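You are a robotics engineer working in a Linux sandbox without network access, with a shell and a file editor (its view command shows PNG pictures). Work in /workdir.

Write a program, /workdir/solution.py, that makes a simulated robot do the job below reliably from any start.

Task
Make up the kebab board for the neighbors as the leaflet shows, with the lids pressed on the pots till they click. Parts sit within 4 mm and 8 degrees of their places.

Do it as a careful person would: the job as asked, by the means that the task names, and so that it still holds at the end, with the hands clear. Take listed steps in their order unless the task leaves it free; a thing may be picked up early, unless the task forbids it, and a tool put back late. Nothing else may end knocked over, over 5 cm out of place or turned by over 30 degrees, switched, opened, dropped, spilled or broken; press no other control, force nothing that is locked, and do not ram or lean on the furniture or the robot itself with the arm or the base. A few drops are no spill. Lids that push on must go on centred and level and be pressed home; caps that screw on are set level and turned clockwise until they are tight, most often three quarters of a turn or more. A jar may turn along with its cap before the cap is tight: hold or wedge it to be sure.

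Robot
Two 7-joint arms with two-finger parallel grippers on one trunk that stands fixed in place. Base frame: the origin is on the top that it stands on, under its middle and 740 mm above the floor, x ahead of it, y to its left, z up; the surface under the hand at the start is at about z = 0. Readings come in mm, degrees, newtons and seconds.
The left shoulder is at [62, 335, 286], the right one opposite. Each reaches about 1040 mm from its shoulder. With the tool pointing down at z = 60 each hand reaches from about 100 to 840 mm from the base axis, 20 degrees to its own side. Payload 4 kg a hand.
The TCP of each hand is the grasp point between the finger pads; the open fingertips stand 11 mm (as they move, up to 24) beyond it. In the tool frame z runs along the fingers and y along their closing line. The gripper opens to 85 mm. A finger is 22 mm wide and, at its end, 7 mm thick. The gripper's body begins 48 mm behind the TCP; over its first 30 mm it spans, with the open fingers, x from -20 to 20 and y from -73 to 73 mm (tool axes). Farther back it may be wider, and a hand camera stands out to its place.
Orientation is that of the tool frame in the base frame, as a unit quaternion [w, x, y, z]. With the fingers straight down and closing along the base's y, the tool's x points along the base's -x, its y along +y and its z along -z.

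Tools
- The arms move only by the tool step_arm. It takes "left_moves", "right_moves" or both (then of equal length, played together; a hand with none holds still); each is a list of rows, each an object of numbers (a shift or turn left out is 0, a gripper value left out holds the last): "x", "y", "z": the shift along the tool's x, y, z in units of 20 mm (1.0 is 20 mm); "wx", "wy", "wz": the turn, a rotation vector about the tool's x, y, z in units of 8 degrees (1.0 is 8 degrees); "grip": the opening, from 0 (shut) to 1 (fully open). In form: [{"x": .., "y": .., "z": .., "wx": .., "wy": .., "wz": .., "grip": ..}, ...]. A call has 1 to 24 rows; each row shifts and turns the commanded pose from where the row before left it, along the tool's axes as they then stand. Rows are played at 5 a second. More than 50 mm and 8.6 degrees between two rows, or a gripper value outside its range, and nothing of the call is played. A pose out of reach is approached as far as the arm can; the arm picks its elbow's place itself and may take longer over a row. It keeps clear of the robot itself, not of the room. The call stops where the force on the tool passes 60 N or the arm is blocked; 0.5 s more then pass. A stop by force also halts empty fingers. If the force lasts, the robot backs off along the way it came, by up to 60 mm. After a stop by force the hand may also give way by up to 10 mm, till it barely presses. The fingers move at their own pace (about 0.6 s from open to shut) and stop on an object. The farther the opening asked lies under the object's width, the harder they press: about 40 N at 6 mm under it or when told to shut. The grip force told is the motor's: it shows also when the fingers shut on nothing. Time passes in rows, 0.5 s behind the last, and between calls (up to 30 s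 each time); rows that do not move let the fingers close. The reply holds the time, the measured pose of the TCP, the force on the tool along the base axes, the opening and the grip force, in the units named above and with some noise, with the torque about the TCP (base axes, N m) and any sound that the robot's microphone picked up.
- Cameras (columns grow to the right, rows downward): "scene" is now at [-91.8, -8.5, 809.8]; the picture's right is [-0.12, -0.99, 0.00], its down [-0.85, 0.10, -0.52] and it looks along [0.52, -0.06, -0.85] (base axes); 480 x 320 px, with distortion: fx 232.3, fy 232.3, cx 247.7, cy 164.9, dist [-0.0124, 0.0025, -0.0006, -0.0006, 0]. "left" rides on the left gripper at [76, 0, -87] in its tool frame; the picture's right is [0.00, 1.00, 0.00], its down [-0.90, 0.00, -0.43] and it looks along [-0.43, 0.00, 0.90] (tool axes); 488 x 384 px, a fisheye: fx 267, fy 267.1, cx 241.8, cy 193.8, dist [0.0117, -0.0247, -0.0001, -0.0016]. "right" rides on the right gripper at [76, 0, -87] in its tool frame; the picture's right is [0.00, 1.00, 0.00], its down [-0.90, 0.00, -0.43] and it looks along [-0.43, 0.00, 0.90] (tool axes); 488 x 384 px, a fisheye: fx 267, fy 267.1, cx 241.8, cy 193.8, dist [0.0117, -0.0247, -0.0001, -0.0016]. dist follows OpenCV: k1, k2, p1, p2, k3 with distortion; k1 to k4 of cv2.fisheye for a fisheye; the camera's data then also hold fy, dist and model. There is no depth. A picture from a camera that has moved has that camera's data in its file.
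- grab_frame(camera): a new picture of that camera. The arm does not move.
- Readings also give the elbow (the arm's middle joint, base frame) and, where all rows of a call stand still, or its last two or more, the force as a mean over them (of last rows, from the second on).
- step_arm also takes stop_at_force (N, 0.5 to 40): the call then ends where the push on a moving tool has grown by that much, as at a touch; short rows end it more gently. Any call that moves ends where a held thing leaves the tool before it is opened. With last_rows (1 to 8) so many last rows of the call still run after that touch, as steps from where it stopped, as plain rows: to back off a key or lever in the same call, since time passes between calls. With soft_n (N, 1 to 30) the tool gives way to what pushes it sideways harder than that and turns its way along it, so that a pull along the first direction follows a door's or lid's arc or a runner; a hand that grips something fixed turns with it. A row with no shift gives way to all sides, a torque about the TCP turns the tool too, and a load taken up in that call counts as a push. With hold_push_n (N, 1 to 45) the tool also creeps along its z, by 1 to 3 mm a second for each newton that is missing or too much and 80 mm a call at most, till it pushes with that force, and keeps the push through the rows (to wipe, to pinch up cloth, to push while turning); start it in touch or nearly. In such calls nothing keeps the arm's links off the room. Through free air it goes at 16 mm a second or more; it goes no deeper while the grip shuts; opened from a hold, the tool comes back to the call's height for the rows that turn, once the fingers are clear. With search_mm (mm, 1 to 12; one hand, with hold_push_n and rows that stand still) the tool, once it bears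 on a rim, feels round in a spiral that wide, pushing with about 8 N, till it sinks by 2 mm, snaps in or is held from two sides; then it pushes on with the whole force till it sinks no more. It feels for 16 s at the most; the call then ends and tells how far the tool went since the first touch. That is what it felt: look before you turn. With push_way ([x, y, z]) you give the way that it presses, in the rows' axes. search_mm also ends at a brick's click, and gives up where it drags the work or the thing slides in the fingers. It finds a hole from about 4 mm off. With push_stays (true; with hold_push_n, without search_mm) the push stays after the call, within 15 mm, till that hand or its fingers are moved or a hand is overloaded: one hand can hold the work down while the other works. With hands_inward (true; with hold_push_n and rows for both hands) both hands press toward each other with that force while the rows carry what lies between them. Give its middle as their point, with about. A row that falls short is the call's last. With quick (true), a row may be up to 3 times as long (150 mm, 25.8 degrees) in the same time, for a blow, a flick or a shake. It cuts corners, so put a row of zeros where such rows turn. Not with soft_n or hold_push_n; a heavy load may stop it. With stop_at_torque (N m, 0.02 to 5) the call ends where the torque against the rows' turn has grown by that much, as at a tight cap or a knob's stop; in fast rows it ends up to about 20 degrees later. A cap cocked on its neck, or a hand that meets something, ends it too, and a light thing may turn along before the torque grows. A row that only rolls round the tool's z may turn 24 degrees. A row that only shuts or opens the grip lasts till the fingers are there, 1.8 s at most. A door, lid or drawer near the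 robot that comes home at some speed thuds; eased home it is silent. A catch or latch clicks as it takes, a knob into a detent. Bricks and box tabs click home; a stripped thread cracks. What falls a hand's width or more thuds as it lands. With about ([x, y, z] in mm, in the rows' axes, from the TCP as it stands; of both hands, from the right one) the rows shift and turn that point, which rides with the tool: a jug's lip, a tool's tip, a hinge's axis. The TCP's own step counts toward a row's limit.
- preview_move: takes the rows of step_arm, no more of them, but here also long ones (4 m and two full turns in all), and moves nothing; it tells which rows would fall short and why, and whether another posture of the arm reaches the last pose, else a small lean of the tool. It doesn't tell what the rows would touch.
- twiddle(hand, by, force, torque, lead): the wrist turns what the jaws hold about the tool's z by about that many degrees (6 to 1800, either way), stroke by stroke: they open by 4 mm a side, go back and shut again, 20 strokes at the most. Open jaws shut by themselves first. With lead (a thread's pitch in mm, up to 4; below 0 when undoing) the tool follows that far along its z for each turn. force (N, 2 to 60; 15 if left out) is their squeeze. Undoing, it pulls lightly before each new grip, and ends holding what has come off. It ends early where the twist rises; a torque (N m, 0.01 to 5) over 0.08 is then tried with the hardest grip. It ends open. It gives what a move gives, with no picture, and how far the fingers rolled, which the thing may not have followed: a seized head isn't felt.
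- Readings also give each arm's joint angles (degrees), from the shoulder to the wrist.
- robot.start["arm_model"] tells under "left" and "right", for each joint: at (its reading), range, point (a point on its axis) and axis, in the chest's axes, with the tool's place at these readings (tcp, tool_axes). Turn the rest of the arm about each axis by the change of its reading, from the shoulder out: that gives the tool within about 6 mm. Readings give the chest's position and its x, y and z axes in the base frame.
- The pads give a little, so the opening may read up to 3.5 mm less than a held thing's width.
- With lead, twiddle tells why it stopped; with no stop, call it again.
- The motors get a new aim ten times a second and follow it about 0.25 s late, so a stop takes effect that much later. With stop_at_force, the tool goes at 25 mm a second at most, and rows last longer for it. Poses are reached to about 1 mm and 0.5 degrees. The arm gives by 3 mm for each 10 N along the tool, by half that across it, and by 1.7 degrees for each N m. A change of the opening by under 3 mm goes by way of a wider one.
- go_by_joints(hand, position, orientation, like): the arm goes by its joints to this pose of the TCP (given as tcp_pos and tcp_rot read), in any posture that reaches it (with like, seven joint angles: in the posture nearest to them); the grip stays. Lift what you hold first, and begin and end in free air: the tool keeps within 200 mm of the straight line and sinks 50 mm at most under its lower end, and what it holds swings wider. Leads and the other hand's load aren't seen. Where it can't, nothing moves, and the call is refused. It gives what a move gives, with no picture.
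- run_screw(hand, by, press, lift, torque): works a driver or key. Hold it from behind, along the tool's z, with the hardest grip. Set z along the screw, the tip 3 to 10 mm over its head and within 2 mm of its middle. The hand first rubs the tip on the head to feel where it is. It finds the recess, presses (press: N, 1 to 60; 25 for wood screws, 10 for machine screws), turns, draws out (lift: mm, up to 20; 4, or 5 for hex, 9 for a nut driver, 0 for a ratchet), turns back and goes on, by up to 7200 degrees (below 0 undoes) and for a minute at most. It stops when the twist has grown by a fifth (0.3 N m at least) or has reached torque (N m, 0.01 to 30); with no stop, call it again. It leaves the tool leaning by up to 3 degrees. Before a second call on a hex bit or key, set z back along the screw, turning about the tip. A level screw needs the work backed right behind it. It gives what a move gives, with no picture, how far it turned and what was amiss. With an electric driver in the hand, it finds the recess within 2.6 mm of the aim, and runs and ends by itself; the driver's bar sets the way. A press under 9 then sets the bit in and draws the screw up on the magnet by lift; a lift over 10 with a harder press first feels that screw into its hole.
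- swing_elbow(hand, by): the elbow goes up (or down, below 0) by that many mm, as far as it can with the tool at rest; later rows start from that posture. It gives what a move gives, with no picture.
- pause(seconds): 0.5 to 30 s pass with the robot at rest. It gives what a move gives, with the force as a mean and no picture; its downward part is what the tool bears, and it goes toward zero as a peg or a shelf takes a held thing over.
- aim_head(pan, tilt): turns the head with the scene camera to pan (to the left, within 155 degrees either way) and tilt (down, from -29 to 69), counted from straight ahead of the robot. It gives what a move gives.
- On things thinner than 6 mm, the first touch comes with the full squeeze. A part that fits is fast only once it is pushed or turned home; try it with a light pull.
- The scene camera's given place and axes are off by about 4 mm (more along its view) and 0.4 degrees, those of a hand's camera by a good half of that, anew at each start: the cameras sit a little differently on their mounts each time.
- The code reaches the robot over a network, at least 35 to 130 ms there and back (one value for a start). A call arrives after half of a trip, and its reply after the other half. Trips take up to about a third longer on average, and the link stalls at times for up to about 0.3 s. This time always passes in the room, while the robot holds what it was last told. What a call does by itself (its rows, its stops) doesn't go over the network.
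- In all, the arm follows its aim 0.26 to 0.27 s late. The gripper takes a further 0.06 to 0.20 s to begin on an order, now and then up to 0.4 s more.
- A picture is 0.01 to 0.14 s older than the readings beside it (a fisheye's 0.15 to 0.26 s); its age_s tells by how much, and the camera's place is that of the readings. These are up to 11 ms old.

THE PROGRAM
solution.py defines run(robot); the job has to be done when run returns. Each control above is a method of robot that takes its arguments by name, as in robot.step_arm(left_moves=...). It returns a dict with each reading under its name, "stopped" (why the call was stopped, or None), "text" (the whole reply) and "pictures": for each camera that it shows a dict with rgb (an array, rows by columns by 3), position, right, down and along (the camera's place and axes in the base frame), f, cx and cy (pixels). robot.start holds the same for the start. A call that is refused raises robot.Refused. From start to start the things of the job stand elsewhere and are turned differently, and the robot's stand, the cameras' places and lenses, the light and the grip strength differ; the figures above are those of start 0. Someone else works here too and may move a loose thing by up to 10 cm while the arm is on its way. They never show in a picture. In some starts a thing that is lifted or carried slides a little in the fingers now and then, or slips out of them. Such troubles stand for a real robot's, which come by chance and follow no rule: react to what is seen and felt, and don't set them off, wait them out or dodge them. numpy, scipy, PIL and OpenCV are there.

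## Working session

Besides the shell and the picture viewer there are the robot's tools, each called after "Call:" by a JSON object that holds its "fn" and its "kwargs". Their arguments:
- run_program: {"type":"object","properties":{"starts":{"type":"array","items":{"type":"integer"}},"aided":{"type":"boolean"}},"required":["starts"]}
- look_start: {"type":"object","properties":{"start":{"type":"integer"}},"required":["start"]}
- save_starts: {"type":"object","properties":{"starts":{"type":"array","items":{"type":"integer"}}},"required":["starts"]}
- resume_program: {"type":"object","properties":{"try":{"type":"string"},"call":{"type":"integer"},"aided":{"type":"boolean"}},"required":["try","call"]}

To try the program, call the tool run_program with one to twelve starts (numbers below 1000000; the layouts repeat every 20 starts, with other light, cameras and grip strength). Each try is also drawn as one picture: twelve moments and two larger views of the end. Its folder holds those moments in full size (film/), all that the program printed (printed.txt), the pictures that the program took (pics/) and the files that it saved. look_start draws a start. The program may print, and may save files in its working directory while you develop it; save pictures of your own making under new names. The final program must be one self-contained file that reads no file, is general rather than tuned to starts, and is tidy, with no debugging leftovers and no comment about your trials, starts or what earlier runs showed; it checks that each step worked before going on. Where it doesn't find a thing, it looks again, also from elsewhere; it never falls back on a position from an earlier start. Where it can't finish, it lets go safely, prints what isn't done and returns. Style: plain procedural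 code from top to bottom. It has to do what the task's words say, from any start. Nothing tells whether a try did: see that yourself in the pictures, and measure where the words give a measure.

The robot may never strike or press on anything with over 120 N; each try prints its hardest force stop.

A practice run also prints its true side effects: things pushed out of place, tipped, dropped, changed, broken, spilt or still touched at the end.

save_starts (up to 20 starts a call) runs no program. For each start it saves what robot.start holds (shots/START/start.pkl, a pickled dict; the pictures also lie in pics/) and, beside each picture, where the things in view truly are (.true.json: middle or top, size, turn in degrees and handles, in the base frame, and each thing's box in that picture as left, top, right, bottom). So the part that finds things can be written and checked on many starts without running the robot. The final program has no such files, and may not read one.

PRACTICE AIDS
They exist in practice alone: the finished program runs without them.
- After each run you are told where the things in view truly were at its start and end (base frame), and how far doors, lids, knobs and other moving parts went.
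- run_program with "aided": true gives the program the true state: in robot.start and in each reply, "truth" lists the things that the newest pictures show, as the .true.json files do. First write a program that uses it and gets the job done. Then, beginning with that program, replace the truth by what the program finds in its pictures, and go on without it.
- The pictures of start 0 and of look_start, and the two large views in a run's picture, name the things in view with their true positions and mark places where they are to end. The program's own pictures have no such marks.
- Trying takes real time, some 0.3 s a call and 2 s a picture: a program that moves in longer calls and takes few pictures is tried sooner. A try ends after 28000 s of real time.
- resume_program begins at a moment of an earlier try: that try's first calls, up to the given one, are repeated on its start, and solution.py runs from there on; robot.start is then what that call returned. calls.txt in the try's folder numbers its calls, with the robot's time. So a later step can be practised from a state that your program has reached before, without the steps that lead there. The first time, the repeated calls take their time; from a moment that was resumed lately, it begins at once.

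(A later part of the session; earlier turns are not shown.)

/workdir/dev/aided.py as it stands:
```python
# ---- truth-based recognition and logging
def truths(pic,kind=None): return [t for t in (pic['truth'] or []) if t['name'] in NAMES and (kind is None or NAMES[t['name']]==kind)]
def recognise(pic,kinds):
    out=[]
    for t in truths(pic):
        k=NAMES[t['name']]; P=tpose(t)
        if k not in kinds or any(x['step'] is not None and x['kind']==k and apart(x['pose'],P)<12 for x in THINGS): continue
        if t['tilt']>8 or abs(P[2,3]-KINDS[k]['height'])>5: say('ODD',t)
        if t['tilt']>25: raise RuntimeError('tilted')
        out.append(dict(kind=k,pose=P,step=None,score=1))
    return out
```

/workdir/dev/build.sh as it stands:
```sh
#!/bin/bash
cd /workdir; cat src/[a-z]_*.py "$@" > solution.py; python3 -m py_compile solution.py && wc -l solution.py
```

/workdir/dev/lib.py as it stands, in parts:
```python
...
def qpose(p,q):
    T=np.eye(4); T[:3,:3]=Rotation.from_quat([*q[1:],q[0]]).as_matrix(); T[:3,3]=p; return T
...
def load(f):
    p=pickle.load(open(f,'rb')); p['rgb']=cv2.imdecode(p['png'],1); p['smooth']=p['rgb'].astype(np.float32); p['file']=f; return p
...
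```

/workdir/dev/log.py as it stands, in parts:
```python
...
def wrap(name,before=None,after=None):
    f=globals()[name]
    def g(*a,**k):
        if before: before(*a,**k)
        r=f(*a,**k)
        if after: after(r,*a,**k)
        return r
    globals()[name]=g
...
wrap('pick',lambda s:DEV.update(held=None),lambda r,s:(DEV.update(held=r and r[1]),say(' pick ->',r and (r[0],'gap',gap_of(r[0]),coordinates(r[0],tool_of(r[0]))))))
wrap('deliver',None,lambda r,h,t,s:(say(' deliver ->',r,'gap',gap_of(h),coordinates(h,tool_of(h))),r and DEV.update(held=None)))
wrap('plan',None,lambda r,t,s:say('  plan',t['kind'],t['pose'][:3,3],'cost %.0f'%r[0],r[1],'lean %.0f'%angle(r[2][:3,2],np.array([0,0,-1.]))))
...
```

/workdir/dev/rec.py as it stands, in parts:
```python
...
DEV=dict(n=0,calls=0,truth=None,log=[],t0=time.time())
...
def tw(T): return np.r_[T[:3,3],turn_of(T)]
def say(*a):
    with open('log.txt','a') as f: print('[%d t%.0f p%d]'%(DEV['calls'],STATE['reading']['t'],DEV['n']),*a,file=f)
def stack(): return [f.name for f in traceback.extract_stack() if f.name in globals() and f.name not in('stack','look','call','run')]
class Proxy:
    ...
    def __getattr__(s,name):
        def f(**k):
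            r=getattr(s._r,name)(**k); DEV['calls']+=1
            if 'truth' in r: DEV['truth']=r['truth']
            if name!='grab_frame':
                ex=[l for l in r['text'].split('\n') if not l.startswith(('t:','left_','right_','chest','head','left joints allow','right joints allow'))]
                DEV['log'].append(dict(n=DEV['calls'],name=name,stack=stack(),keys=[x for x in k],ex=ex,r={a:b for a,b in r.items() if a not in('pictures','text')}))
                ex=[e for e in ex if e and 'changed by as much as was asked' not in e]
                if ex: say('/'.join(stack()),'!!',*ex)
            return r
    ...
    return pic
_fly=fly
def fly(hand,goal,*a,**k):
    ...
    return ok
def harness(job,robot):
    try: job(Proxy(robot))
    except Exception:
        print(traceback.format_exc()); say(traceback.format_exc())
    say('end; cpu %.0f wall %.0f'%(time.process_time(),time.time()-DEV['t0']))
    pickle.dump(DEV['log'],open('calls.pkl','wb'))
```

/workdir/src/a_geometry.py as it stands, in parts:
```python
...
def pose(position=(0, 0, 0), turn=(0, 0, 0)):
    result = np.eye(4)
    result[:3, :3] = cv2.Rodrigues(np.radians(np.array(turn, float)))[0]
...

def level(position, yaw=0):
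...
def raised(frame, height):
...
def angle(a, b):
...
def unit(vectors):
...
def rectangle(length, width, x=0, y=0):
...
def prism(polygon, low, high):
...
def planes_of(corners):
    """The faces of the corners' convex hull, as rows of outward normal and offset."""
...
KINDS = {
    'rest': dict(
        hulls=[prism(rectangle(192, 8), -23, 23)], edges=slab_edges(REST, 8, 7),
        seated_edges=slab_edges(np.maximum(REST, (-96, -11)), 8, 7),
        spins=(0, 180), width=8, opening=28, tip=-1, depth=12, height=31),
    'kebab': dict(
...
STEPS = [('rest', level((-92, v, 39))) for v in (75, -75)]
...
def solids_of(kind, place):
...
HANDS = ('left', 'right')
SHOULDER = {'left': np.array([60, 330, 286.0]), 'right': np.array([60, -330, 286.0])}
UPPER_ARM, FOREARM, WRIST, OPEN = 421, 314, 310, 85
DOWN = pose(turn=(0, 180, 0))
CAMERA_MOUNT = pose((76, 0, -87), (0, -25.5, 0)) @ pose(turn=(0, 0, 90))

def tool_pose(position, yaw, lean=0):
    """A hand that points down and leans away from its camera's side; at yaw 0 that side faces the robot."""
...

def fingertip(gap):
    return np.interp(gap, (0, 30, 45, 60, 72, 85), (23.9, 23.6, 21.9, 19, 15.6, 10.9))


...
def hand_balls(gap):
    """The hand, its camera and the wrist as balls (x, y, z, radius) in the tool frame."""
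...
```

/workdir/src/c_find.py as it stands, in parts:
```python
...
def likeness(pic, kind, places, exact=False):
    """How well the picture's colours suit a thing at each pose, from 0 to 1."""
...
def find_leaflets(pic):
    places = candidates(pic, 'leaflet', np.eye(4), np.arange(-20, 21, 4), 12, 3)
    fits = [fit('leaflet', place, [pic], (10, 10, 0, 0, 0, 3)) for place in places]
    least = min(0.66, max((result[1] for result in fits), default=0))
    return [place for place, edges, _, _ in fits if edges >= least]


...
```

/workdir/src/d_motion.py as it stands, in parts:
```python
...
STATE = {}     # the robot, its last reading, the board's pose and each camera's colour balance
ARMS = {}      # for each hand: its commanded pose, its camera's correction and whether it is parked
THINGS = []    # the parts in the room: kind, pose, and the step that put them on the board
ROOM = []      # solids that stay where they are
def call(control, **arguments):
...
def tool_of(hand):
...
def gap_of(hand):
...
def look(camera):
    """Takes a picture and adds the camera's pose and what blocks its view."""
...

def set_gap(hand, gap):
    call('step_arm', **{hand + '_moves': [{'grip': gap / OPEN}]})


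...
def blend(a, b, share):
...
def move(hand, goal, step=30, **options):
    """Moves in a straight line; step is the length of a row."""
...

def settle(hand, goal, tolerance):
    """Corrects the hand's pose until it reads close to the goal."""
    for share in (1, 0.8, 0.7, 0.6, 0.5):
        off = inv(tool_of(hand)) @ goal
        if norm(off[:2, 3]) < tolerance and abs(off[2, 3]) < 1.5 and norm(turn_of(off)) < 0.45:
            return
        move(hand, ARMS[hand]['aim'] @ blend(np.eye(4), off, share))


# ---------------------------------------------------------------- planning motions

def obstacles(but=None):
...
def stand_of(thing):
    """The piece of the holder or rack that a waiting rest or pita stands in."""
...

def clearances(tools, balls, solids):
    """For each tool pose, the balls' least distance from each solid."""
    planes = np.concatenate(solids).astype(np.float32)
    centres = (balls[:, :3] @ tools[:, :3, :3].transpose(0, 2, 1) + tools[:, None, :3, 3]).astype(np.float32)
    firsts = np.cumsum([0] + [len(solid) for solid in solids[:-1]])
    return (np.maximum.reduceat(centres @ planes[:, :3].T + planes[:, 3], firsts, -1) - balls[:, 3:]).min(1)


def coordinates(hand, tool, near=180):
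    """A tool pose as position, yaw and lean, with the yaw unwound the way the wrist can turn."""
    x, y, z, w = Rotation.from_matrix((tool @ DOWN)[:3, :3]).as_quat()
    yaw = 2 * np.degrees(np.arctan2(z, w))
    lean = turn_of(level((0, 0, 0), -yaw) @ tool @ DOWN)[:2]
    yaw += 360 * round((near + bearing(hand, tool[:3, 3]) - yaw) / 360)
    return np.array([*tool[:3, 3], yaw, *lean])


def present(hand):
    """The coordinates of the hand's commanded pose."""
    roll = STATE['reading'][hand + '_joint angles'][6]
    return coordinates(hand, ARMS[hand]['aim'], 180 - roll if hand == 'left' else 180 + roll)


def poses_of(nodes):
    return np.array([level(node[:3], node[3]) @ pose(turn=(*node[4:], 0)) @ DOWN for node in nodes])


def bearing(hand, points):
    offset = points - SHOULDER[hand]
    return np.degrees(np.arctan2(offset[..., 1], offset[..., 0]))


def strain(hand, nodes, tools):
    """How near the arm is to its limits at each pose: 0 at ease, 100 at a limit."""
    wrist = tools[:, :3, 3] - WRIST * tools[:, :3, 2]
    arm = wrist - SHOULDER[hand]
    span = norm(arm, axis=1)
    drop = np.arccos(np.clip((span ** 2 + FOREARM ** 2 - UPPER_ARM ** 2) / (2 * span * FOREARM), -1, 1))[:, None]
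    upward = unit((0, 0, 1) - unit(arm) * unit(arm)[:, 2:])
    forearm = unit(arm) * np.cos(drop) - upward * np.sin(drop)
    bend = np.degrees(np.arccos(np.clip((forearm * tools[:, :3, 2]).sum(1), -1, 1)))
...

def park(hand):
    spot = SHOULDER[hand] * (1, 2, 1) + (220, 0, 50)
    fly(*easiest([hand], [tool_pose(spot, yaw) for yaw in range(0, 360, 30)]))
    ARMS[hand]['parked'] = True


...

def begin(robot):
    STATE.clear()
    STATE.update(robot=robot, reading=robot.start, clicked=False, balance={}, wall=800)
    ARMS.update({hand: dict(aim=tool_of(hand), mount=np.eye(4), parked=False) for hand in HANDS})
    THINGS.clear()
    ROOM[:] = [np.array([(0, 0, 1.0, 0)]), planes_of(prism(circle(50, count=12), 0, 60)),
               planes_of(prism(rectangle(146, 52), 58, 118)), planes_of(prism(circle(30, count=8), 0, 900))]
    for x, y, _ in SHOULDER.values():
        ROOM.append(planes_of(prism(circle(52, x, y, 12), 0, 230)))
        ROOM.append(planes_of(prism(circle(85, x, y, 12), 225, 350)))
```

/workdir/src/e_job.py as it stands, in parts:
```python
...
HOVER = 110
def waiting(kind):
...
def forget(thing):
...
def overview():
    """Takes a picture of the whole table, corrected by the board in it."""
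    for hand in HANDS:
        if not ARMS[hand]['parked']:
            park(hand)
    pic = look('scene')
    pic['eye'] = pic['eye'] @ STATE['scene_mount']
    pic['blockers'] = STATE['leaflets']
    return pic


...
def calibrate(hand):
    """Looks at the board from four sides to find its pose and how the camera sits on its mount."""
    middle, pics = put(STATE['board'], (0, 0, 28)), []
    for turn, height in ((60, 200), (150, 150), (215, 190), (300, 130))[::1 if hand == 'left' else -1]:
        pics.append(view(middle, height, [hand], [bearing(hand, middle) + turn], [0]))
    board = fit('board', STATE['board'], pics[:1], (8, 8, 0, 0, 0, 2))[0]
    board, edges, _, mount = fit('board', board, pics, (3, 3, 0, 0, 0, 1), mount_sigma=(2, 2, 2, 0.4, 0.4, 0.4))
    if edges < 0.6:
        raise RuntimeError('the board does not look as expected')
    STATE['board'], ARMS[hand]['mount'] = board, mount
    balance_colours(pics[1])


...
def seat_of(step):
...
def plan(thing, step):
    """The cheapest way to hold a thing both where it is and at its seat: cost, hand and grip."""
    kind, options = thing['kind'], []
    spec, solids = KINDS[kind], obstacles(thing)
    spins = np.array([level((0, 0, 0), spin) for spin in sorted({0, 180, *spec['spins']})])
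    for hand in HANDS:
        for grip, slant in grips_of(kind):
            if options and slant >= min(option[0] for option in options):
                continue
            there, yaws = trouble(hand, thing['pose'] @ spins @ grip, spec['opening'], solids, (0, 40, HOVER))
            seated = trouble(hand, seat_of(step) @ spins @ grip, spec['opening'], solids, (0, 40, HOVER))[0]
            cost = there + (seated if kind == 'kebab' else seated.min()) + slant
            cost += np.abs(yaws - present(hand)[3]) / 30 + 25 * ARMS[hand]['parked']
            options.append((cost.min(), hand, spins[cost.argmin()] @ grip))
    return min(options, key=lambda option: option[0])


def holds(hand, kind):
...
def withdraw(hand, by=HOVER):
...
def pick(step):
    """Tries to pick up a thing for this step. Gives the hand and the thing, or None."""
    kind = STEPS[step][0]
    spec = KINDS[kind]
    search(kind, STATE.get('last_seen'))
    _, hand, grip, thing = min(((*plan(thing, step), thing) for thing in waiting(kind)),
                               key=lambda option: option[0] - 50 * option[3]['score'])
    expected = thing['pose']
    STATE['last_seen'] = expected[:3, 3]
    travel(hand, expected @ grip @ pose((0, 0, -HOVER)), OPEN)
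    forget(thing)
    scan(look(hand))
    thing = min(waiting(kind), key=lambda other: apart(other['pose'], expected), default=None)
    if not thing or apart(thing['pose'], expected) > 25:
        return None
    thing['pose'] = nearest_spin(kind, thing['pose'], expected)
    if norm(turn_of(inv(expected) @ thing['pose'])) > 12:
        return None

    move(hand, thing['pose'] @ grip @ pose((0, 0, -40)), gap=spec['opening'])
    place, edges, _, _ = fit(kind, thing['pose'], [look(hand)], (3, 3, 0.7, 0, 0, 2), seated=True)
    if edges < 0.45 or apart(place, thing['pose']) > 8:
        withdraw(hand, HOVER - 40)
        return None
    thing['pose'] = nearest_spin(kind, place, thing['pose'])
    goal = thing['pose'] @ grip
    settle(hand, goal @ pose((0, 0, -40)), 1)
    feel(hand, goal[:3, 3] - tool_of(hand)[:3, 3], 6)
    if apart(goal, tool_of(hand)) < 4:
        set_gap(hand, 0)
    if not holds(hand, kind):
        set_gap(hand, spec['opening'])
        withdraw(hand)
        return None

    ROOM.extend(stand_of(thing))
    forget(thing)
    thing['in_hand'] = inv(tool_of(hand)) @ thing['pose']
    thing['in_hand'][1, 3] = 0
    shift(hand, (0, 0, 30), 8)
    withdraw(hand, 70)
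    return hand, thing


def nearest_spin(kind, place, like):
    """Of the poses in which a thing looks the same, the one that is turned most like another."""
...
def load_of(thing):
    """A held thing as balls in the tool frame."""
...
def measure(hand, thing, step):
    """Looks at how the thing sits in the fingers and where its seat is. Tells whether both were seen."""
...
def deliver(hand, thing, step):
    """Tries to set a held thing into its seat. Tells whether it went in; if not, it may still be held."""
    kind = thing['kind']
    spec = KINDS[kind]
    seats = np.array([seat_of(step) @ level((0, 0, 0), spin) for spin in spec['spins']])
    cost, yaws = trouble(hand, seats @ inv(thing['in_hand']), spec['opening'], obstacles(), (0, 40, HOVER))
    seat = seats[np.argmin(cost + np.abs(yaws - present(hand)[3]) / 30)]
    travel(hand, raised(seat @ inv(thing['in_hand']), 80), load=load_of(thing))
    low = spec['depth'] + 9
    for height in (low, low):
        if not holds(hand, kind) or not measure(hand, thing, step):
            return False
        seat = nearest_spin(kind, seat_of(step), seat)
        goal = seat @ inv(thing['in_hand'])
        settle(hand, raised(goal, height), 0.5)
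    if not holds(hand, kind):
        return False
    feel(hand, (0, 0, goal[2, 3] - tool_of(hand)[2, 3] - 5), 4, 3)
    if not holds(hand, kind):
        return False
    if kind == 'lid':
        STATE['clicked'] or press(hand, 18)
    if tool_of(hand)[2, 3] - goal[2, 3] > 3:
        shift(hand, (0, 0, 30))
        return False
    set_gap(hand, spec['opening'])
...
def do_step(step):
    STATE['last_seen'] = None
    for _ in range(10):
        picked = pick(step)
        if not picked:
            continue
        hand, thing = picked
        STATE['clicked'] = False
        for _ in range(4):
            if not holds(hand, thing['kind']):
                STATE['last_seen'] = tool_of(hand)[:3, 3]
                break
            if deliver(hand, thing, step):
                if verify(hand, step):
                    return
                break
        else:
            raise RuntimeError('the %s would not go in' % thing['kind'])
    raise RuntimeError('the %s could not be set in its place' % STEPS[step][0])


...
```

```bash
cd /workdir && python3 - <<'E'
p='src/d_motion.py'; s=open(p).read()
a=s.index('def clearances(')
b=s.index('def begin(')
new='''def clearances(tools, balls, solids):
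    """For each tool pose, the balls' least distance from each solid."""
    planes = np.concatenate(solids).astype(np.float32)
    centres = (balls[:, :3] @ tools[..., :3, :3].swapaxes(-1, -2) + tools[..., None, :3, 3]).astype(np.float32)
    firsts = np.cumsum([0] + [len(solid) for solid in solids[:-1]])
    return (np.maximum.reduceat(centres @ planes[:, :3].T + planes[:, 3], firsts, -1) - balls[:, 3:]).min(-2)


def strain(joints):
    """How near the joints are to their limits: 0 at ease, 100 at a limit."""
    low, easy_low, easy_high, high = JOINT_RANGES.T
    excess = np.maximum((easy_low - joints) / (easy_low - low), (joints - easy_high) / (high - easy_high))
    return 100 * (np.maximum(excess, 0) ** 3).sum(-1)


def posture(hand):
    return np.array(STATE['reading'][hand + '_joint angles'])


def trouble(hand, tools, gap, solids, backs=(0,)):
    """For each tool pose, the cost of working there and along the fingers from there, and the best swivel."""
    tools, balls = np.array(tools)[:, None] @ [pose((0, 0, -back)) for back in backs], hand_balls(gap)
    fingers, body = (clearances(tools, balls[chosen], solids) for chosen in (balls[:, 3] < 10, balls[:, 3] > 10))
    crowding = (np.maximum(4 - fingers, 0) ** 2 / 4 + np.maximum(15 - body, 0) ** 2 / 3
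                + 30 * np.maximum(-np.minimum(fingers + 1, body), 0)).sum(-1)
    joints = joints_of(hand, tools[:, :, None], SWIVELS)
    cost = strain(joints).max(1) + (SWIVELS - 25) ** 2 / 400 + np.abs(joints[:, 0] - posture(hand)).max(-1) / 20
    return crowding.max(1) + cost.min(1), SWIVELS[cost.argmin(1)]


def legs_trouble(hand, postures, balls, solids):
    """What going by the joints through these postures costs in nearness, tilt and strain; and the least room."""
    joints = np.linspace(postures[:-1], postures[1:], 14, axis=1)
    tools = tools_of(hand, joints)
    room = clearances(tools, balls, solids).min(-1)
    tilt = np.degrees(np.arccos(np.minimum(-tools[..., 2, 2], 1)))
    spots = tools[..., :3, 3]
    bulge = norm(spots - np.linspace(spots[:, 0], spots[:, -1], 14, axis=1), axis=-1)
    sag = spots[:, [0, -1], 2].min(1)[:, None] - spots[..., 2]
    excess = np.array([min(35, room[0, 0] - 4, room[-1, -1] - 4) - room, tilt - max(tilt[0, 0], tilt[-1, -1]) - 10,
                       bulge - 140, sag - 30, (strain(joints) - strain(joints[[0, -1], [0, -1]]).max() - 60) / 10])
    return (np.maximum(excess, 0) ** 2).sum(), room.min() - min(0, room[0, 0], room[-1, -1])


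def route(hand, goal, swivel, balls, seed):
    """The stops on a clear way to the goal, each as tool pose and joint angles."""
    start, end, solids = posture(hand), joints_of(hand, goal, swivel), obstacles()
    random, options = np.random.default_rng(seed), []
    for count in range(min(seed, 2), 4):
        shares = np.linspace(0, 1, count + 2)[1:-1, None]
        middles = tools_of(hand, start + shares * (end - start))
        for middle, along in zip(middles, unit((1 - shares) * tool_of(hand)[:3, 2] + shares * goal[:3, 2])):
            middle[:3, :3] = Rotation.align_vectors([along], [middle[:3, 2]])[0].as_matrix() @ middle[:3, :3]
        best, least = np.zeros((count, 4)), np.inf
        for attempt in range(1 + 70 * count):
            offsets = best + (attempt > 0) * random.normal(size=4) * (50, 50, 40, 12) * random.random((count, 1)) ** 2
            tools = middles.copy()
            tools[:, :3, 3] += offsets[:, :3]
            postures = np.array([start, *joints_of(hand, tools, swivel + offsets[:, 3]), end])
            cost, room = legs_trouble(hand, postures, balls, solids)
            if cost < least:
                best, least = offsets, cost
                options.append((cost + 20 * count, room, list(zip([*tools, goal], postures[1:]))))
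            if cost < 15:
                return options[-1][2]
    _, room, stops = min(options, key=lambda option: option[0])
    return stops if room > -2 else []


def fly(hand, goal, load=np.zeros((0, 4)), ahead=0):
    """Goes through free air, in a posture that also suits the next stretch ahead. Gives up where a load is lost."""
    for seed in range(4):
        gap = gap_of(hand)
        swivel = trouble(hand, [goal], gap, ROOM[:1], (0, -ahead))[1][0]
        for tool, joints in route(hand, goal, swivel, np.r_[hand_balls(gap), load], seed):
            x, y, z, w = Rotation.from_matrix(tool[:3, :3]).as_quat().tolist()
            try:
                stopped = call('go_by_joints', hand=hand, position=tool[:3, 3].tolist(), orientation=[w, x, y, z],
                               like=joints.tolist())['stopped']
            except STATE['robot'].Refused:
                break
            ARMS[hand].update(aim=tool_of(hand) if stopped else tool, parked=False)
            if len(load) and gap_of(hand) < gap - 4 or tool is goal and not stopped:
                return
            if stopped:
                break
    raise RuntimeError('the %s hand found no clear way' % hand)


def travel(hand, goal, **options):
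    """Flies to the goal with the other hand out of the way."""
    for other in HANDS:
        if other != hand:
            park(other)
    fly(hand, goal, **options)


def easiest(hands, tools):
    """The hand and the pose, among the given ones, that are easiest to get to."""
    options = []
    for hand in hands:
        cost = trouble(hand, tools, OPEN, obstacles())[0] + 40 * (1 - np.array(tools)[:, 2, 2] ** 2)
        options.append((cost.min() + 10 * ARMS[hand]['parked'], hand, tools[cost.argmin()]))
    return min(options, key=lambda option: option[0])[1:]


def park(hand):
    if not ARMS[hand]['parked']:
        fly(*easiest([hand], [tool_pose(SHOULDER[hand] * (1, 2, 1) + (220, 0, 50), yaw) for yaw in range(0, 360, 30)]))
        ARMS[hand]['parked'] = True


def view(target, height, hands=HANDS, yaws=range(0, 360, 30), leans=(-15, 0, 15, 30)):
    """Brings a hand camera over the target and takes a picture."""
    hand, tool = easiest(hands, [tool_pose(target, yaw, lean) @ pose((-30, 0, -height)) for yaw in yaws for lean in leans])
    travel(hand, tool)
    return look(hand)


'''
s=s[:a]+new+s[b:]
s=s.replace('''def set_gap(hand, gap):
    call(''','''def set_gap(hand, gap):
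    call(''')
open(p,'w').write(s)

p='src/a_geometry.py'; s=open(p).read()
s=s.replace('''def fingertip(gap):''','''def euler(turns):
    """The z, y and z angles of rotation matrices."""
    return np.degrees(np.stack([np.arctan2(turns[..., 1, 2], turns[..., 0, 2]), np.arccos(np.clip(turns[..., 2, 2], -1, 1)),
                                np.arctan2(turns[..., 2, 1], -turns[..., 2, 0])], -1))


def joints_of(hand, tools, swivels):
    """The joint angles for tool poses, with the elbow swung outward from its highest place by the swivel."""
    turns = tools[..., :3, :3] * MIRROR[hand] * MIRROR[hand][:, None]
    arm = (tools[..., :3, 3] - SHOULDER[hand]) * MIRROR[hand] - WRIST * turns[..., 2]
    span = np.clip(norm(arm, axis=-1, keepdims=True), 120, UPPER_ARM + FOREARM - 0.1)
    along, side, swivels = unit(arm), unit(np.cross((0, 0, 1), arm)), np.radians(swivels)[..., None]
    outward = np.cross(along, side) * np.cos(swivels) + side * np.sin(swivels)
    reach = (span ** 2 + UPPER_ARM ** 2 - FOREARM ** 2) / (2 * span)
    elbow = along * reach + outward * np.sqrt(UPPER_ARM ** 2 - reach ** 2)
    hinge = np.cross(outward, along)
    upper, fore = (np.stack([np.cross(hinge, z), hinge, z], -1) for z in (unit(elbow), unit(along * span - elbow)))
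    return np.concatenate([euler(upper) * (-1, 1, 1), euler(upper.swapaxes(-1, -2) @ fore)[..., 1:2],
                           euler(fore.swapaxes(-1, -2) @ turns * (-1, -1, 1))], -1)


def tools_of(hand, joints):
    """The tool poses at these joint angles."""
    turns, spots = np.eye(3), 0
    angles = joints.reshape(-1, 7) * (-1, 1, 1, 1, 1, 1, 1)
    for axes, first, length in (('ZY', 0, UPPER_ARM), ('ZY', 2, FOREARM), ('ZYZ', 4, WRIST)):
        turns = turns @ Rotation.from_euler(axes, angles[:, first:first + len(axes)], degrees=True).as_matrix()
        spots = spots + length * turns[:, :, 2]
    tools = np.tile(np.eye(4), (len(angles), 1, 1))
    tools[:, :3, :3] = turns * (-1, -1, 1) * MIRROR[hand] * MIRROR[hand][:, None]
    tools[:, :3, 3] = spots * MIRROR[hand] + SHOULDER[hand]
    return tools.reshape(*joints.shape[:-1], 4, 4)


def fingertip(gap):''')
s=s.replace('''DOWN = pose(turn=(0, 180, 0))
''','''MIRROR = {'left': np.array([1, 1, 1]), 'right': np.array([1, -1, 1])}
SWIVELS = np.arange(-30, 76, 15)
# For each joint: its lowest angle, the range in which it is at ease, and its highest angle.
JOINT_RANGES = np.array([(-170, -120, 120, 170), (-5, 22, 90, 120), (-170, -120, 120, 170), (22, 45, 130, 143),
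                         (-170, -120, 120, 170), (0, 28, 98, 114), (-168, -135, 135, 168)], float)
DOWN = pose(turn=(0, 180, 0))
''')
open(p,'w').write(s)

p='src/c_find.py'; s=open(p).read()
s=s.replace("""    least = min(0.66,""","""    fits = [result for result in fits if likeness(pic, 'leaflet', result[0][None])[0] > 0.4]
    least = min(0.66,""")
open(p,'w').write(s)

p='src/e_job.py'; s=open(p).read()
s=s.replace("""        if not ARMS[hand]['parked']:
            park(hand)
""","""        park(hand)
""")
s=s.replace("""    for turn, height in ((60, 200), (150, 150), (215, 190), (300, 130))[::1 if hand == 'left' else -1]:
        pics.append(view(middle, height, [hand], [bearing(hand, middle) + turn], [0]))
""","""    x, y, _ = middle - SHOULDER[hand]
    for turn, height in ((60, 200), (150, 150), (215, 190), (300, 130))[::1 if hand == 'left' else -1]:
        pics.append(view(middle, height, [hand], [np.degrees(np.arctan2(y, x)) + turn], [0]))
""")
s=s.replace("there, yaws = trouble(hand, thing['pose'] @ spins @ grip, spec['opening'], solids, (0, 40, HOVER))","there = trouble(hand, thing['pose'] @ spins @ grip, spec['opening'], solids, (0, 40, HOVER))[0]")
s=s.replace("""            cost = there + (seated if kind == 'kebab' else seated.min()) + slant
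            cost += np.abs(yaws - present(hand)[3]) / 30 + 25 * ARMS[hand]['parked']
""","""            cost = there + (seated if kind == 'kebab' else seated.min()) + slant + 25 * ARMS[hand]['parked']
""")
s=s.replace("travel(hand, expected @ grip @ pose((0, 0, -HOVER)), OPEN)","travel(hand, expected @ grip @ pose((0, 0, -HOVER)), ahead=HOVER)")
s=s.replace("""    cost, yaws = trouble(hand, seats @ inv(thing['in_hand']), spec['opening'], obstacles(), (0, 40, HOVER))
    seat = seats[np.argmin(cost + np.abs(yaws - present(hand)[3]) / 30)]
    travel(hand, raised(seat @ inv(thing['in_hand']), 80), load=load_of(thing))
""","""    seat = seats[trouble(hand, seats @ inv(thing['in_hand']), spec['opening'], obstacles(), (0, 40, HOVER))[0].argmin()]
    travel(hand, raised(seat @ inv(thing['in_hand']), 80), load=load_of(thing), ahead=80)
""")
s=s.replace("""        set_gap(hand, spec['opening'])
        withdraw(hand)
        return None
""","""        set_gap(hand, spec['opening'])
        withdraw(hand)
        set_gap(hand, OPEN)
        return None
""")
s=s.replace("""        withdraw(hand, HOVER - 40)
""","""        withdraw(hand, HOVER - 40)
        set_gap(hand, OPEN)
""")
s=s.replace("""                STATE['last_seen'] = tool_of(hand)[:3, 3]
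""","""                STATE['last_seen'] = tool_of(hand)[:3, 3]
                set_gap(hand, OPEN)
""")
s=s.replace("""    for height in (low, low):
        if not holds(hand, kind) or not measure(hand, thing, step):
            return False
        seat = nearest_spin(kind, seat_of(step), seat)
        goal = seat @ inv(thing['in_hand'])
        settle(hand, raised(goal, height), 0.5)
    if not holds(hand, kind):
        return False
""","""    for height in (low, low - 3):
        if not holds(hand, kind) or not measure(hand, thing, step):
            return False
        seat = nearest_spin(kind, seat_of(step), seat)
        goal = seat @ inv(thing['in_hand'])
        steer(hand, raised(goal, height))
    for height in (low - 5, low - 7):
        steer(hand, raised(goal, height), 0.7, stop_at_force=4)
    if not holds(hand, kind):
        return False
""")
s=s.replace("settle(hand, goal @ pose((0, 0, -40)), 1)","steer(hand, goal @ pose((0, 0, -36)))")
open(p,'w').write(s)
p='src/d_motion.py'; s=open(p).read()
a=s.index('def settle(');b=s.index('# ---------------------------------------------------------------- planning')
s=s[:a]+'''def steer(hand, goal, share=1, **options):
    """Moves to a nearby goal and makes up for a share of what the hand is now off its commanded pose."""
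    off = inv(tool_of(hand)) @ ARMS[hand]['aim']
    return move(hand, goal @ blend(np.eye(4), off, share), 12, **options)


'''+s[b:]
open(p,'w').write(s)

p='dev/rec.py'; s=open(p).read()
a=s.index('_fly=fly');b=s.index('def harness')
s=s[:a]+"""def coordinates(hand,T): return np.r_[T[:3,3],np.degrees(np.arctan2(-T[1,0],-T[0,0])),angle(T[:3,2],np.array([0,0,-1.]))],posture(hand).astype(int)
_route=route
def route(hand,goal,sw,balls,seed):
    t0=time.process_time(); r=_route(hand,goal,sw,balls,seed)
    if seed or len(r)!=1: say('  route',hand,'seed',seed,'stops',len(r),'cpu %.1f'%(time.process_time()-t0),goal[:3,3])
    return r
"""+s[b:]
s=s.replace("            r=getattr(s._r,name)(**k); DEV['calls']+=1\n","""            try: r=getattr(s._r,name)(**k)
            except s.Refused as e: say('REFUSED',name,e,{a:b for a,b in k.items() if 'moves' not in a}); raise
            DEV['calls']+=1
""")
s=s.replace("'/'.join(stack()),'!!'","'/'.join(stack()[3:6]),'!!'")
open(p,'w').write(s)
p='dev/log.py'; s=open(p).read()
s=s.replace("coordinates(h,tool_of(h))","*coordinates(h,tool_of(h))")
s+="""wrap('steer',None,lambda r,h,g,*a,**k:'deliver' in stack() and say('    steer off',tw(inv(g)@tool_of(h))))
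"""
open(p,'w').write(s)
E
cat > dev/p1.py <<'E'
exec(open('/workdir/dev/lib.py').read())
L=pickle.load(open('out/layouts.pkl','rb'))
def setj(h,T,J):
    x,y,z,w=Rotation.from_matrix(T[:3,:3]).as_quat(); R.start.update({h+'_tcp_pos':T[:3,3],h+'_tcp_rot':[w,x,y,z],h+'_joint angles':J,h+'_finger_gap':60})
class R:
    start={}; Refused=KeyError; n=0; t=0
    def go_by_joints(hand,position,orientation,like):
        R.n+=1; R.t+=.8+abs(np.array(like)-R.start[hand+'_joint angles']).max()/21; setj(hand,qpose(position,orientation),like); return dict(R.start,text='',stopped=None)
for s,l in L.items():
    for h,y in zip(HANDS,(59,-287)): T=tool_pose((456,y,260),0); setj(h,T,joints_of(h,T,0.))
    begin(R); STATE['board']=l['board']; wall=l['wall']; R.n=R.t=0
    for h in HANDS: park(h)
    ROOM.extend([x for P in l['leaflets'] for x in solids_of('leaflet',P)]+[np.array([(-1.0,0,0,wall)]),planes_of(prism(rectangle(110,3000,wall),200,240))])
    THINGS.extend(dict(kind=k,pose=P,step=None) for k,P in l['things']); o=[]; t0=time.time()
    for i,(k,_) in enumerate(STEPS):
        c,h,g,t=min(((*plan(t,i),t) for t in waiting(k)),key=lambda o:o[0]); n0=R.n
        travel(h,t['pose']@g@pose((0,0,-110)),ahead=110); n1=R.n
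        ROOM.extend(stand_of(t)); forget(t); t['in_hand']=inv(g)
        seats=np.array([seat_of(i)@level((0,0,0),sp) for sp in KINDS[k]['spins']]); seat=seats[trouble(h,seats@g,KINDS[k]['opening'],obstacles(),(0,40,110))[0].argmin()]
        travel(h,raised(seat@g,80),load=load_of(t),ahead=80)
        o.append('%s%s%.0f%s:%d%d'%(k[:2],h[0].upper(),c,'/%.0f'%angle(g[:3,2],np.array([0,0,-1.])) if g[2,2]>-.999 else '',n1-n0,R.n-n1)+(str(t['pose'][:2,3].astype(int)) if c>70 else ''))
        THINGS.append(dict(t,pose=seat,step=i))
    print(s,*o,'%.1fs'%(time.time()-t0),'fly %d'%R.t,flush=True)
E
OMP_NUM_THREADS=1 python3 dev/p1.py
```

```text
0 reL34:11 reL4:11 keL12:11 keL12/10:11 keL15/10:11 keL21/10:11 riL20/10:11 tzL3:11 haR41/10:32 liR5:22 liR12/10:22 liL52/10:41 piR32:32 piR2:11 piR12/10:12 4.2s fly 157
1 reL37:11 reL3:11 keL8:11 keL10:11 keL38/20:11 keL211/16:12[644 157] riR89/20:31[ 275 -623] tzR17/10:11 haR4:12 liR55/20:12 liR22/10:22 liR26/10:22 piR4:11 piR47/20:12 piR133/30:11[ 450 -676] 5.2s fly 152
2 reL31:11 reL109/30:22[480 544] keL14/10:11 keL37/20:11 keL87/8:22[621 511] keL150/8:12[199 519] riL16/10:11 tzL4:11 haL5:11 liL11/10:11 liL4:11 liL44/20:22 piL3:11 piL12/10:11 piR36:32 3.7s fly 156
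3 reL42:12 reL19/10:22 keL14/10:11 keL29/10:11 keL36/20:11 keL37/20:11 riL14/10:11 tzL7:11 haR155/30:32[  99 -436] liR13/10:11 liR17/10:22 liR50/20:22 piR7:12 piR2:11 piR11/10:12 4.4s fly 164
4 reR37:22 reR52/10:11 keR11:11 keR5:11 keR4:11 keR13:11 riR43/20:21 tzR12/10:12 haR37/20:11 liR37/20:11 liR12/10:11 liR4:22 piR4:11 piR21/10:11 piR109/30:11[ 447 -733] 4.5s fly 154
5 reL34:11 reL12/10:12 keL9:12 keL14/10:11 keL29/10:11 keL29/10:11 riL81/30:11[ 156 -436] tzL13/10:11 haL3:11 liL22/10:11 liR35:32 liR8:22 piR7:12 piR9:12 piR12/10:12 4.2s fly 151
6 reL36:11 reL4:12 keL14/10:11 keL13/10:11 keL16/10:11 keL18:12 riL12/10:11 tzR35:32 haL62/10:41 liR34:32 liR5:22 liR39/20:12 piR6:11 piR5:11 piR5:22 4.5s fly 185
7 reL36:12 reL4:22 keL9:11 keL4:11 keL4:11 keL14/10:11 riR101/20:31[  78 -493] tzR11/10:11 haR58/20:11 liR26/10:11 liR12:11 liR81/30:22[ 683 -493] piR5:11 piR32/10:12 piR127/30:12[ 478 -604] 7.4s fly 141
8 reL33:12 reL42/20:22 keL8:12 keL12/10:11 keL14/10:11 keL31/10:11 riL8:11 tzR35:32 haR11/10:11 liR3:21 liR9:11 liL50/10:41 piL16/10:11 piR35:32 piR4:12 6.8s fly 176
9 reL35:12 reL117/20:22[609 338] keL12:12 keL12/10:11 keL12/10:11 keR41:31 riR15:21 tzR4:11 haR5:11 liR30/10:22 liL48/10:41 liL21/10:11 piR33:32 piR5:12 piR17/10:12 7.0s fly 187
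10 reL33:11 reL18/10:21 keL11:11 keL8:11 keL11/10:11 keL14/10:11 riR36:22 tzL48/10:41 haL11/10:11 liL3:11 liL3:11 liL39/20:11 piL8:11 piR34:32 piR3:12 5.3s fly 150
11 reL39:12 reL14/10:22 keL8:22 keL9:11 keR46/10:42 keR22/10:11 riR3:12 tzR18/10:12 haR27/10:12 liR4:22 liR9:22 liR23/10:22 piR12:22 piR5:11 piR5:11 9.1s fly 192
12 reL33:11 reL13/10:21 keL8:11 keL13/10:11 keL14:11 keL15/10:11 riL15/10:11 tzL39/20:11 haL15/10:11 liL3:11 liL3:11 liL15/10:11 piR34:31 piR2:12 piR9:12 4.7s fly 138
13 reL35:12 reL17/10:22 keL10:12 keL38/20:11 keL38/20:11 keL40/20:11 riR41/10:21 tzR41/20:11 haR5:22 liR5:11 liR12/10:11 liL40:41 piR33:31 piR11:12 piR42/20:12 8.7s fly 182
14 reL33:11 reL14/10:22 keL40/20:11 keL37/20:11 keL38/20:11 keL38/20:11 riR35:22 tzR82/30:22[ 625 -380] haR12/10:11 liR24/10:11 liL40:41 liL15/10:11 piL16/10:11 piR33:32 piR12/10:12 7.7s fly 158
15 reR37:21 reR21/10:22 keR14/10:11 keR8:11 keR5:11 keR10:11 riR57/20:21 tzR14/10:12 haR4:11 liR48/20:11 liR14/10:22 liR83/30:11[ 127 -459] piR5:11 piR41/10:11 piR124/30:11[ 475 -729] 8.4s fly 154
16 reL36:11 reL4:11 keL23/10:11 keL36/20:11 keL38/20:11 keL40/20:11 riR43/10:32 tzR9:11 haL75/20:31[ 168 -386] liL37/20:11 liR32:31 liR58/20:11 piR4:11 piR5:12 piR80/20:12[ 474 -614] 7.7s fly 146
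17 reL34:11 reL4:11 keL15:11 keL12/10:11 keL13/10:11 keL13/10:11 riL81/30:11[ 150 -442] tzR45/10:31 haL40:41 liL4:11 liL31/10:11 liR33:31 piR3:21 piR4:12 piR19/10:12 6.3s fly 158
18 reL35:11 reL4:11 keL16/10:12 keL14/10:11 keL29/10:11 keL37/20:11 riL51/20:11 tzL13/10:11 haR34:32 liR19/10:22 liR28/10:21 liL53/10:41 piR32:31 piR41/20:12 piR92/30:12[ 391 -596] 8.2s fly 168
19 reL33:12 reL41/20:11 keL8:11 keL7:11 keL11/10:11 keL19/10:22 riL6:11 tzL70/20:11[ 188 -453] haL4:11 liL13/10:11 liL15/10:11 liR36:32 piR3:11 piR3:12 piR4:12 5.7s fly 147
```

```bash
cd /workdir && dev/build.sh dev/rec.py dev/aided.py dev/log.py
```

```text
1182 solution.py
```

Call:
{"fn": "run_program", "kwargs": {"starts": [0,1,2], "aided": true}}

```text
start 0: the program ran to its end; ended at 626 s after 465 calls; force stops 0; side effects: kb pita0 is still touched; picture: runs/012_start0/film.png
truly, at the start (base frame, mm): serving board middle [334.0, -17.0, 14.0], turned -89.0 degrees; skewer rest middle [509.0, 342.0, 31.0], turned -88.0 degrees; skewer rest middle [549.0, 343.0, 31.0], turned -88.0 degrees; lamb kebab middle [334.0, 445.0, 17.0], turned -18.0 degrees; lamb kebab middle [319.0, 395.0, 17.0], turned -17.0 degrees; lamb kebab middle [304.0, 344.0, 17.0], turned -15.0 degrees; lamb kebab middle [290.0, 293.0, 17.0], turned -14.0 degrees; rice pot middle [309.0, -379.0, 21.0], turned -59.0 degrees; toasted pita middle [443.0, -337.0, 47.0], turned -94.0 degrees; tzatziki pot middle [320.0, -265.0, 21.0], turned 80.0 degrees; toasted pita middle [436.0, -437.0, 47.0], turned -94.0 degrees; harissa pot middle [230.0, -535.0, 21.0], turned 30.0 degrees; toasted pita middle [429.0, -537.0, 47.0], turned -94.0 degrees; pot lid middle [604.0, -454.0, 5.0], turned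 135.0 degrees; pot lid middle [629.0, -356.0, 5.0], turned -111.0 degrees; pot lid middle [166.0, -290.0, 5.0], turned 64.0 degrees
truly, at the end (base frame, mm): serving board middle [334.0, -17.0, 14.0], turned -89.0 degrees; skewer rest middle [409.0, 75.0, 39.0], turned -90.0 degrees; skewer rest middle [258.0, 74.0, 39.0], turned -89.0 degrees; lamb kebab middle [333.0, 0.0, 56.0], turned 1.0 degrees; lamb kebab middle [333.0, 50.0, 56.0], turned 1.0 degrees; lamb kebab middle [333.0, 100.0, 56.0], turned 1.0 degrees; lamb kebab middle [331.0, 150.0, 56.0], turned 1.0 degrees; rice pot middle [262.0, -78.0, 40.0], turned -134.0 degrees; toasted pita middle [335.0, -165.0, 89.0], turned 91.0 degrees; tzatziki pot middle [336.0, -78.0, 40.0], turned 106.0 degrees; toasted pita middle [436.0, -437.0, 47.0], turned -94.0 degrees; harissa pot middle [406.0, -77.0, 40.0], turned 16.0 degrees; toasted pita middle [408.0, -169.0, 47.0], turned -89.0 degrees; pot lid middle [262.0, -78.0, 59.0], turned -59.0 degrees; pot lid middle [336.0, -78.0, 59.0], turned -30.0 degrees; pot lid middle [406.0, -77.0, 59.0], turned 60.0 degrees
Traceback (most recent call last):
  File "solution.py", line 1139, in harness
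    try: job(Proxy(robot))
         ~~~^^^^^^^^^^^^^^
  File "solution.py", line 1092, in job
    do_step(step)
    ~~~~~~~^^^^^^
  File "solution.py", line 1170, in g
    r=f(*a,**k)
  File "solution.py", line 1084, in do_step
    raise RuntimeError('the %s would not go in' % thing['kind'])
RuntimeError: the pita would not go in

start 1: the program ran to its end; ended at 139 s after 78 calls; force stops 0; side effects: none; picture: runs/012_start1/film.png
truly, at the start (base frame, mm): serving board middle [293.0, -230.0, 14.0], turned -91.0 degrees; skewer rest middle [492.0, 179.0, 31.0], turned -82.0 degrees; skewer rest middle [532.0, 185.0, 31.0], turned -82.0 degrees; lamb kebab middle [326.0, 208.0, 17.0], turned -4.0 degrees; lamb kebab middle [276.0, 288.0, 13.0], turned 14.0 degrees; lamb kebab middle [295.0, 86.0, 17.0], turned 7.0 degrees; lamb kebab middle [644.0, 157.0, 13.0], turned -104.0 degrees; rice pot middle [275.0, -623.0, 21.0], turned -90.0 degrees; toasted pita middle [451.0, -476.0, 47.0], turned -90.0 degrees; tzatziki pot middle [102.0, -650.0, 21.0], turned -59.0 degrees; toasted pita middle [450.0, -576.0, 47.0], turned -90.0 degrees; harissa pot middle [374.0, -574.0, 21.0], turned 93.0 degrees; toasted pita middle [450.0, -676.0, 47.0], turned -90.0 degrees; pot lid middle [603.0, -652.0, 5.0], turned 101.0 degrees; pot lid middle [309.0, -737.0, 5.0], turned 42.0 degrees; pot lid middle [644.0, -526.0, 5.0], turned 46.0 degrees
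truly, at the end (base frame, mm): serving board middle [293.0, -230.0, 14.0], turned -91.0 degrees; skewer rest middle [370.0, -140.0, 39.0], turned -92.0 degrees; skewer rest middle [604.0, 194.0, 4.0], turned -102.0 degrees; lamb kebab middle [326.0, 208.0, 17.0], turned -4.0 degrees; lamb kebab middle [276.0, 288.0, 13.0], turned 14.0 degrees; lamb kebab middle [295.0, 86.0, 17.0], turned 7.0 degrees; lamb kebab middle [647.0, 157.0, 13.0], turned -97.0 degrees; rice pot middle [275.0, -623.0, 21.0], turned -90.0 degrees; toasted pita middle [451.0, -476.0, 47.0], turned -90.0 degrees; tzatziki pot middle [102.0, -650.0, 21.0], turned -59.0 degrees; toasted pita middle [450.0, -576.0, 47.0], turned -90.0 degrees; harissa pot middle [374.0, -574.0, 21.0], turned 93.0 degrees; toasted pita middle [450.0, -676.0, 47.0], turned -90.0 degrees; pot lid middle [603.0, -652.0, 5.0], turned 101.0 degrees; pot lid middle [309.0, -737.0, 5.0], turned 42.0 degrees; pot lid middle [644.0, -526.0, 5.0], turned 46.0 degrees
Traceback (most recent call last):
  File "solution.py", line 1139, in harness
    try: job(Proxy(robot))
         ~~~^^^^^^^^^^^^^^
  File "solution.py", line 1092, in job
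    do_step(step)
    ~~~~~~~^^^^^^
  File "solution.py", line 1170, in g
    r=f(*a,**k)
  File "solution.py", line 1069, in do_step
    picked = pick(step)
  File "solution.py", line 1170, in g
    r=f(*a,**k)
  File "solution.py", line 941, in pick
    search(kind, STATE.get('last_seen'))
    ~~~~~~^^^^^^^^^^^^^^^^^^^^^^^^^^^^^^
  File "solution.py", line 1170, in g
    r=f(*a,**k)
  File "solution.py", line 885, in search
    scan(overview() if spot is None else view(spot * (1, 1, 0) + (0, 0, 20), 220))
    ~~~~^^^^^^^^^^^^^^^^^^^^^^^^^^^^^^^^^^^^^^^^^^^^^^^^^^^^^^^^^^^^^^^^^^^^^^^^^^
  File "solution.py", line 810, in scan
    found = recognise(pic, kinds)
  File "solution.py", line 1152, in recognise
    if t['tilt']>25: raise RuntimeError('tilted')
                     ^^^^^^^^^^^^^^^^^^^^^^^^^^^^
RuntimeError: tilted

start 2: the program ran to its end; ended at 108 s after 52 calls; force stops 0; side effects: none; picture: runs/012_start2/film.png
truly, at the start (base frame, mm): serving board middle [307.0, 180.0, 14.0], turned -90.0 degrees; skewer rest middle [441.0, 550.0, 31.0], turned -98.0 degrees; skewer rest middle [480.0, 544.0, 31.0], turned -98.0 degrees; lamb kebab middle [235.0, 599.0, 17.0], turned 0.0 degrees; lamb kebab middle [621.0, 511.0, 13.0], turned -88.0 degrees; lamb kebab middle [199.0, 519.0, 17.0], turned -172.0 degrees; lamb kebab middle [240.0, 440.0, 17.0], turned 4.0 degrees; rice pot middle [124.0, -25.0, 21.0], turned 43.0 degrees; toasted pita middle [486.0, -109.0, 47.0], turned -92.0 degrees; tzatziki pot middle [189.0, -132.0, 21.0], turned -98.0 degrees; toasted pita middle [482.0, -209.0, 47.0], turned -92.0 degrees; harissa pot middle [366.0, -262.0, 21.0], turned 133.0 degrees; toasted pita middle [479.0, -309.0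, 47.0], turned -92.0 degrees; pot lid middle [650.0, -107.0, 5.0], turned -6.0 degrees; pot lid middle [207.0, -237.0, 5.0], turned 143.0 degrees; pot lid middle [345.0, -121.0, 5.0], turned -75.0 degrees
truly, at the end (base frame, mm): serving board middle [307.0, 180.0, 14.0], turned -90.0 degrees; skewer rest middle [408.0, 551.0, 14.0], turned -98.0 degrees; skewer rest middle [481.0, 544.0, 31.0], turned -98.0 degrees; lamb kebab middle [235.0, 599.0, 17.0], turned 0.0 degrees; lamb kebab middle [621.0, 511.0, 13.0], turned -88.0 degrees; lamb kebab middle [199.0, 519.0, 17.0], turned -172.0 degrees; lamb kebab middle [240.0, 440.0, 17.0], turned 4.0 degrees; rice pot middle [124.0, -25.0, 21.0], turned 43.0 degrees; toasted pita middle [486.0, -109.0, 47.0], turned -92.0 degrees; tzatziki pot middle [189.0, -132.0, 21.0], turned -98.0 degrees; toasted pita middle [482.0, -209.0, 47.0], turned -92.0 degrees; harissa pot middle [366.0, -262.0, 21.0], turned 133.0 degrees; toasted pita middle [479.0, -309.0, 47.0], turned -92.0 degrees; pot lid middle [650.0, -107.0, 5.0], turned -6.0 degrees; pot lid middle [207.0, -237.0, 5.0], turned 143.0 degrees; pot lid middle [345.0, -121.0, 5.0], turned -75.0 degrees
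Traceback (most recent call last):
  File "solution.py", line 1139, in harness
    try: job(Proxy(robot))
         ~~~^^^^^^^^^^^^^^
  File "solution.py", line 1092, in job
    do_step(step)
    ~~~~~~~^^^^^^
  File "solution.py", line 1170, in g
    r=f(*a,**k)
  File "solution.py", line 1069, in do_step
    picked = pick(step)
  File "solution.py", line 1170, in g
    r=f(*a,**k)
  File "solution.py", line 948, in pick
    scan(look(hand))
    ~~~~^^^^^^^^^^^^
  File "solution.py", line 810, in scan
    found = recognise(pic, kinds)
  File "solution.py", line 1152, in recognise
    if t['tilt']>25: raise RuntimeError('tilted')
                     ^^^^^^^^^^^^^^^^^^^^^^^^^^^^
RuntimeError: tilted
```

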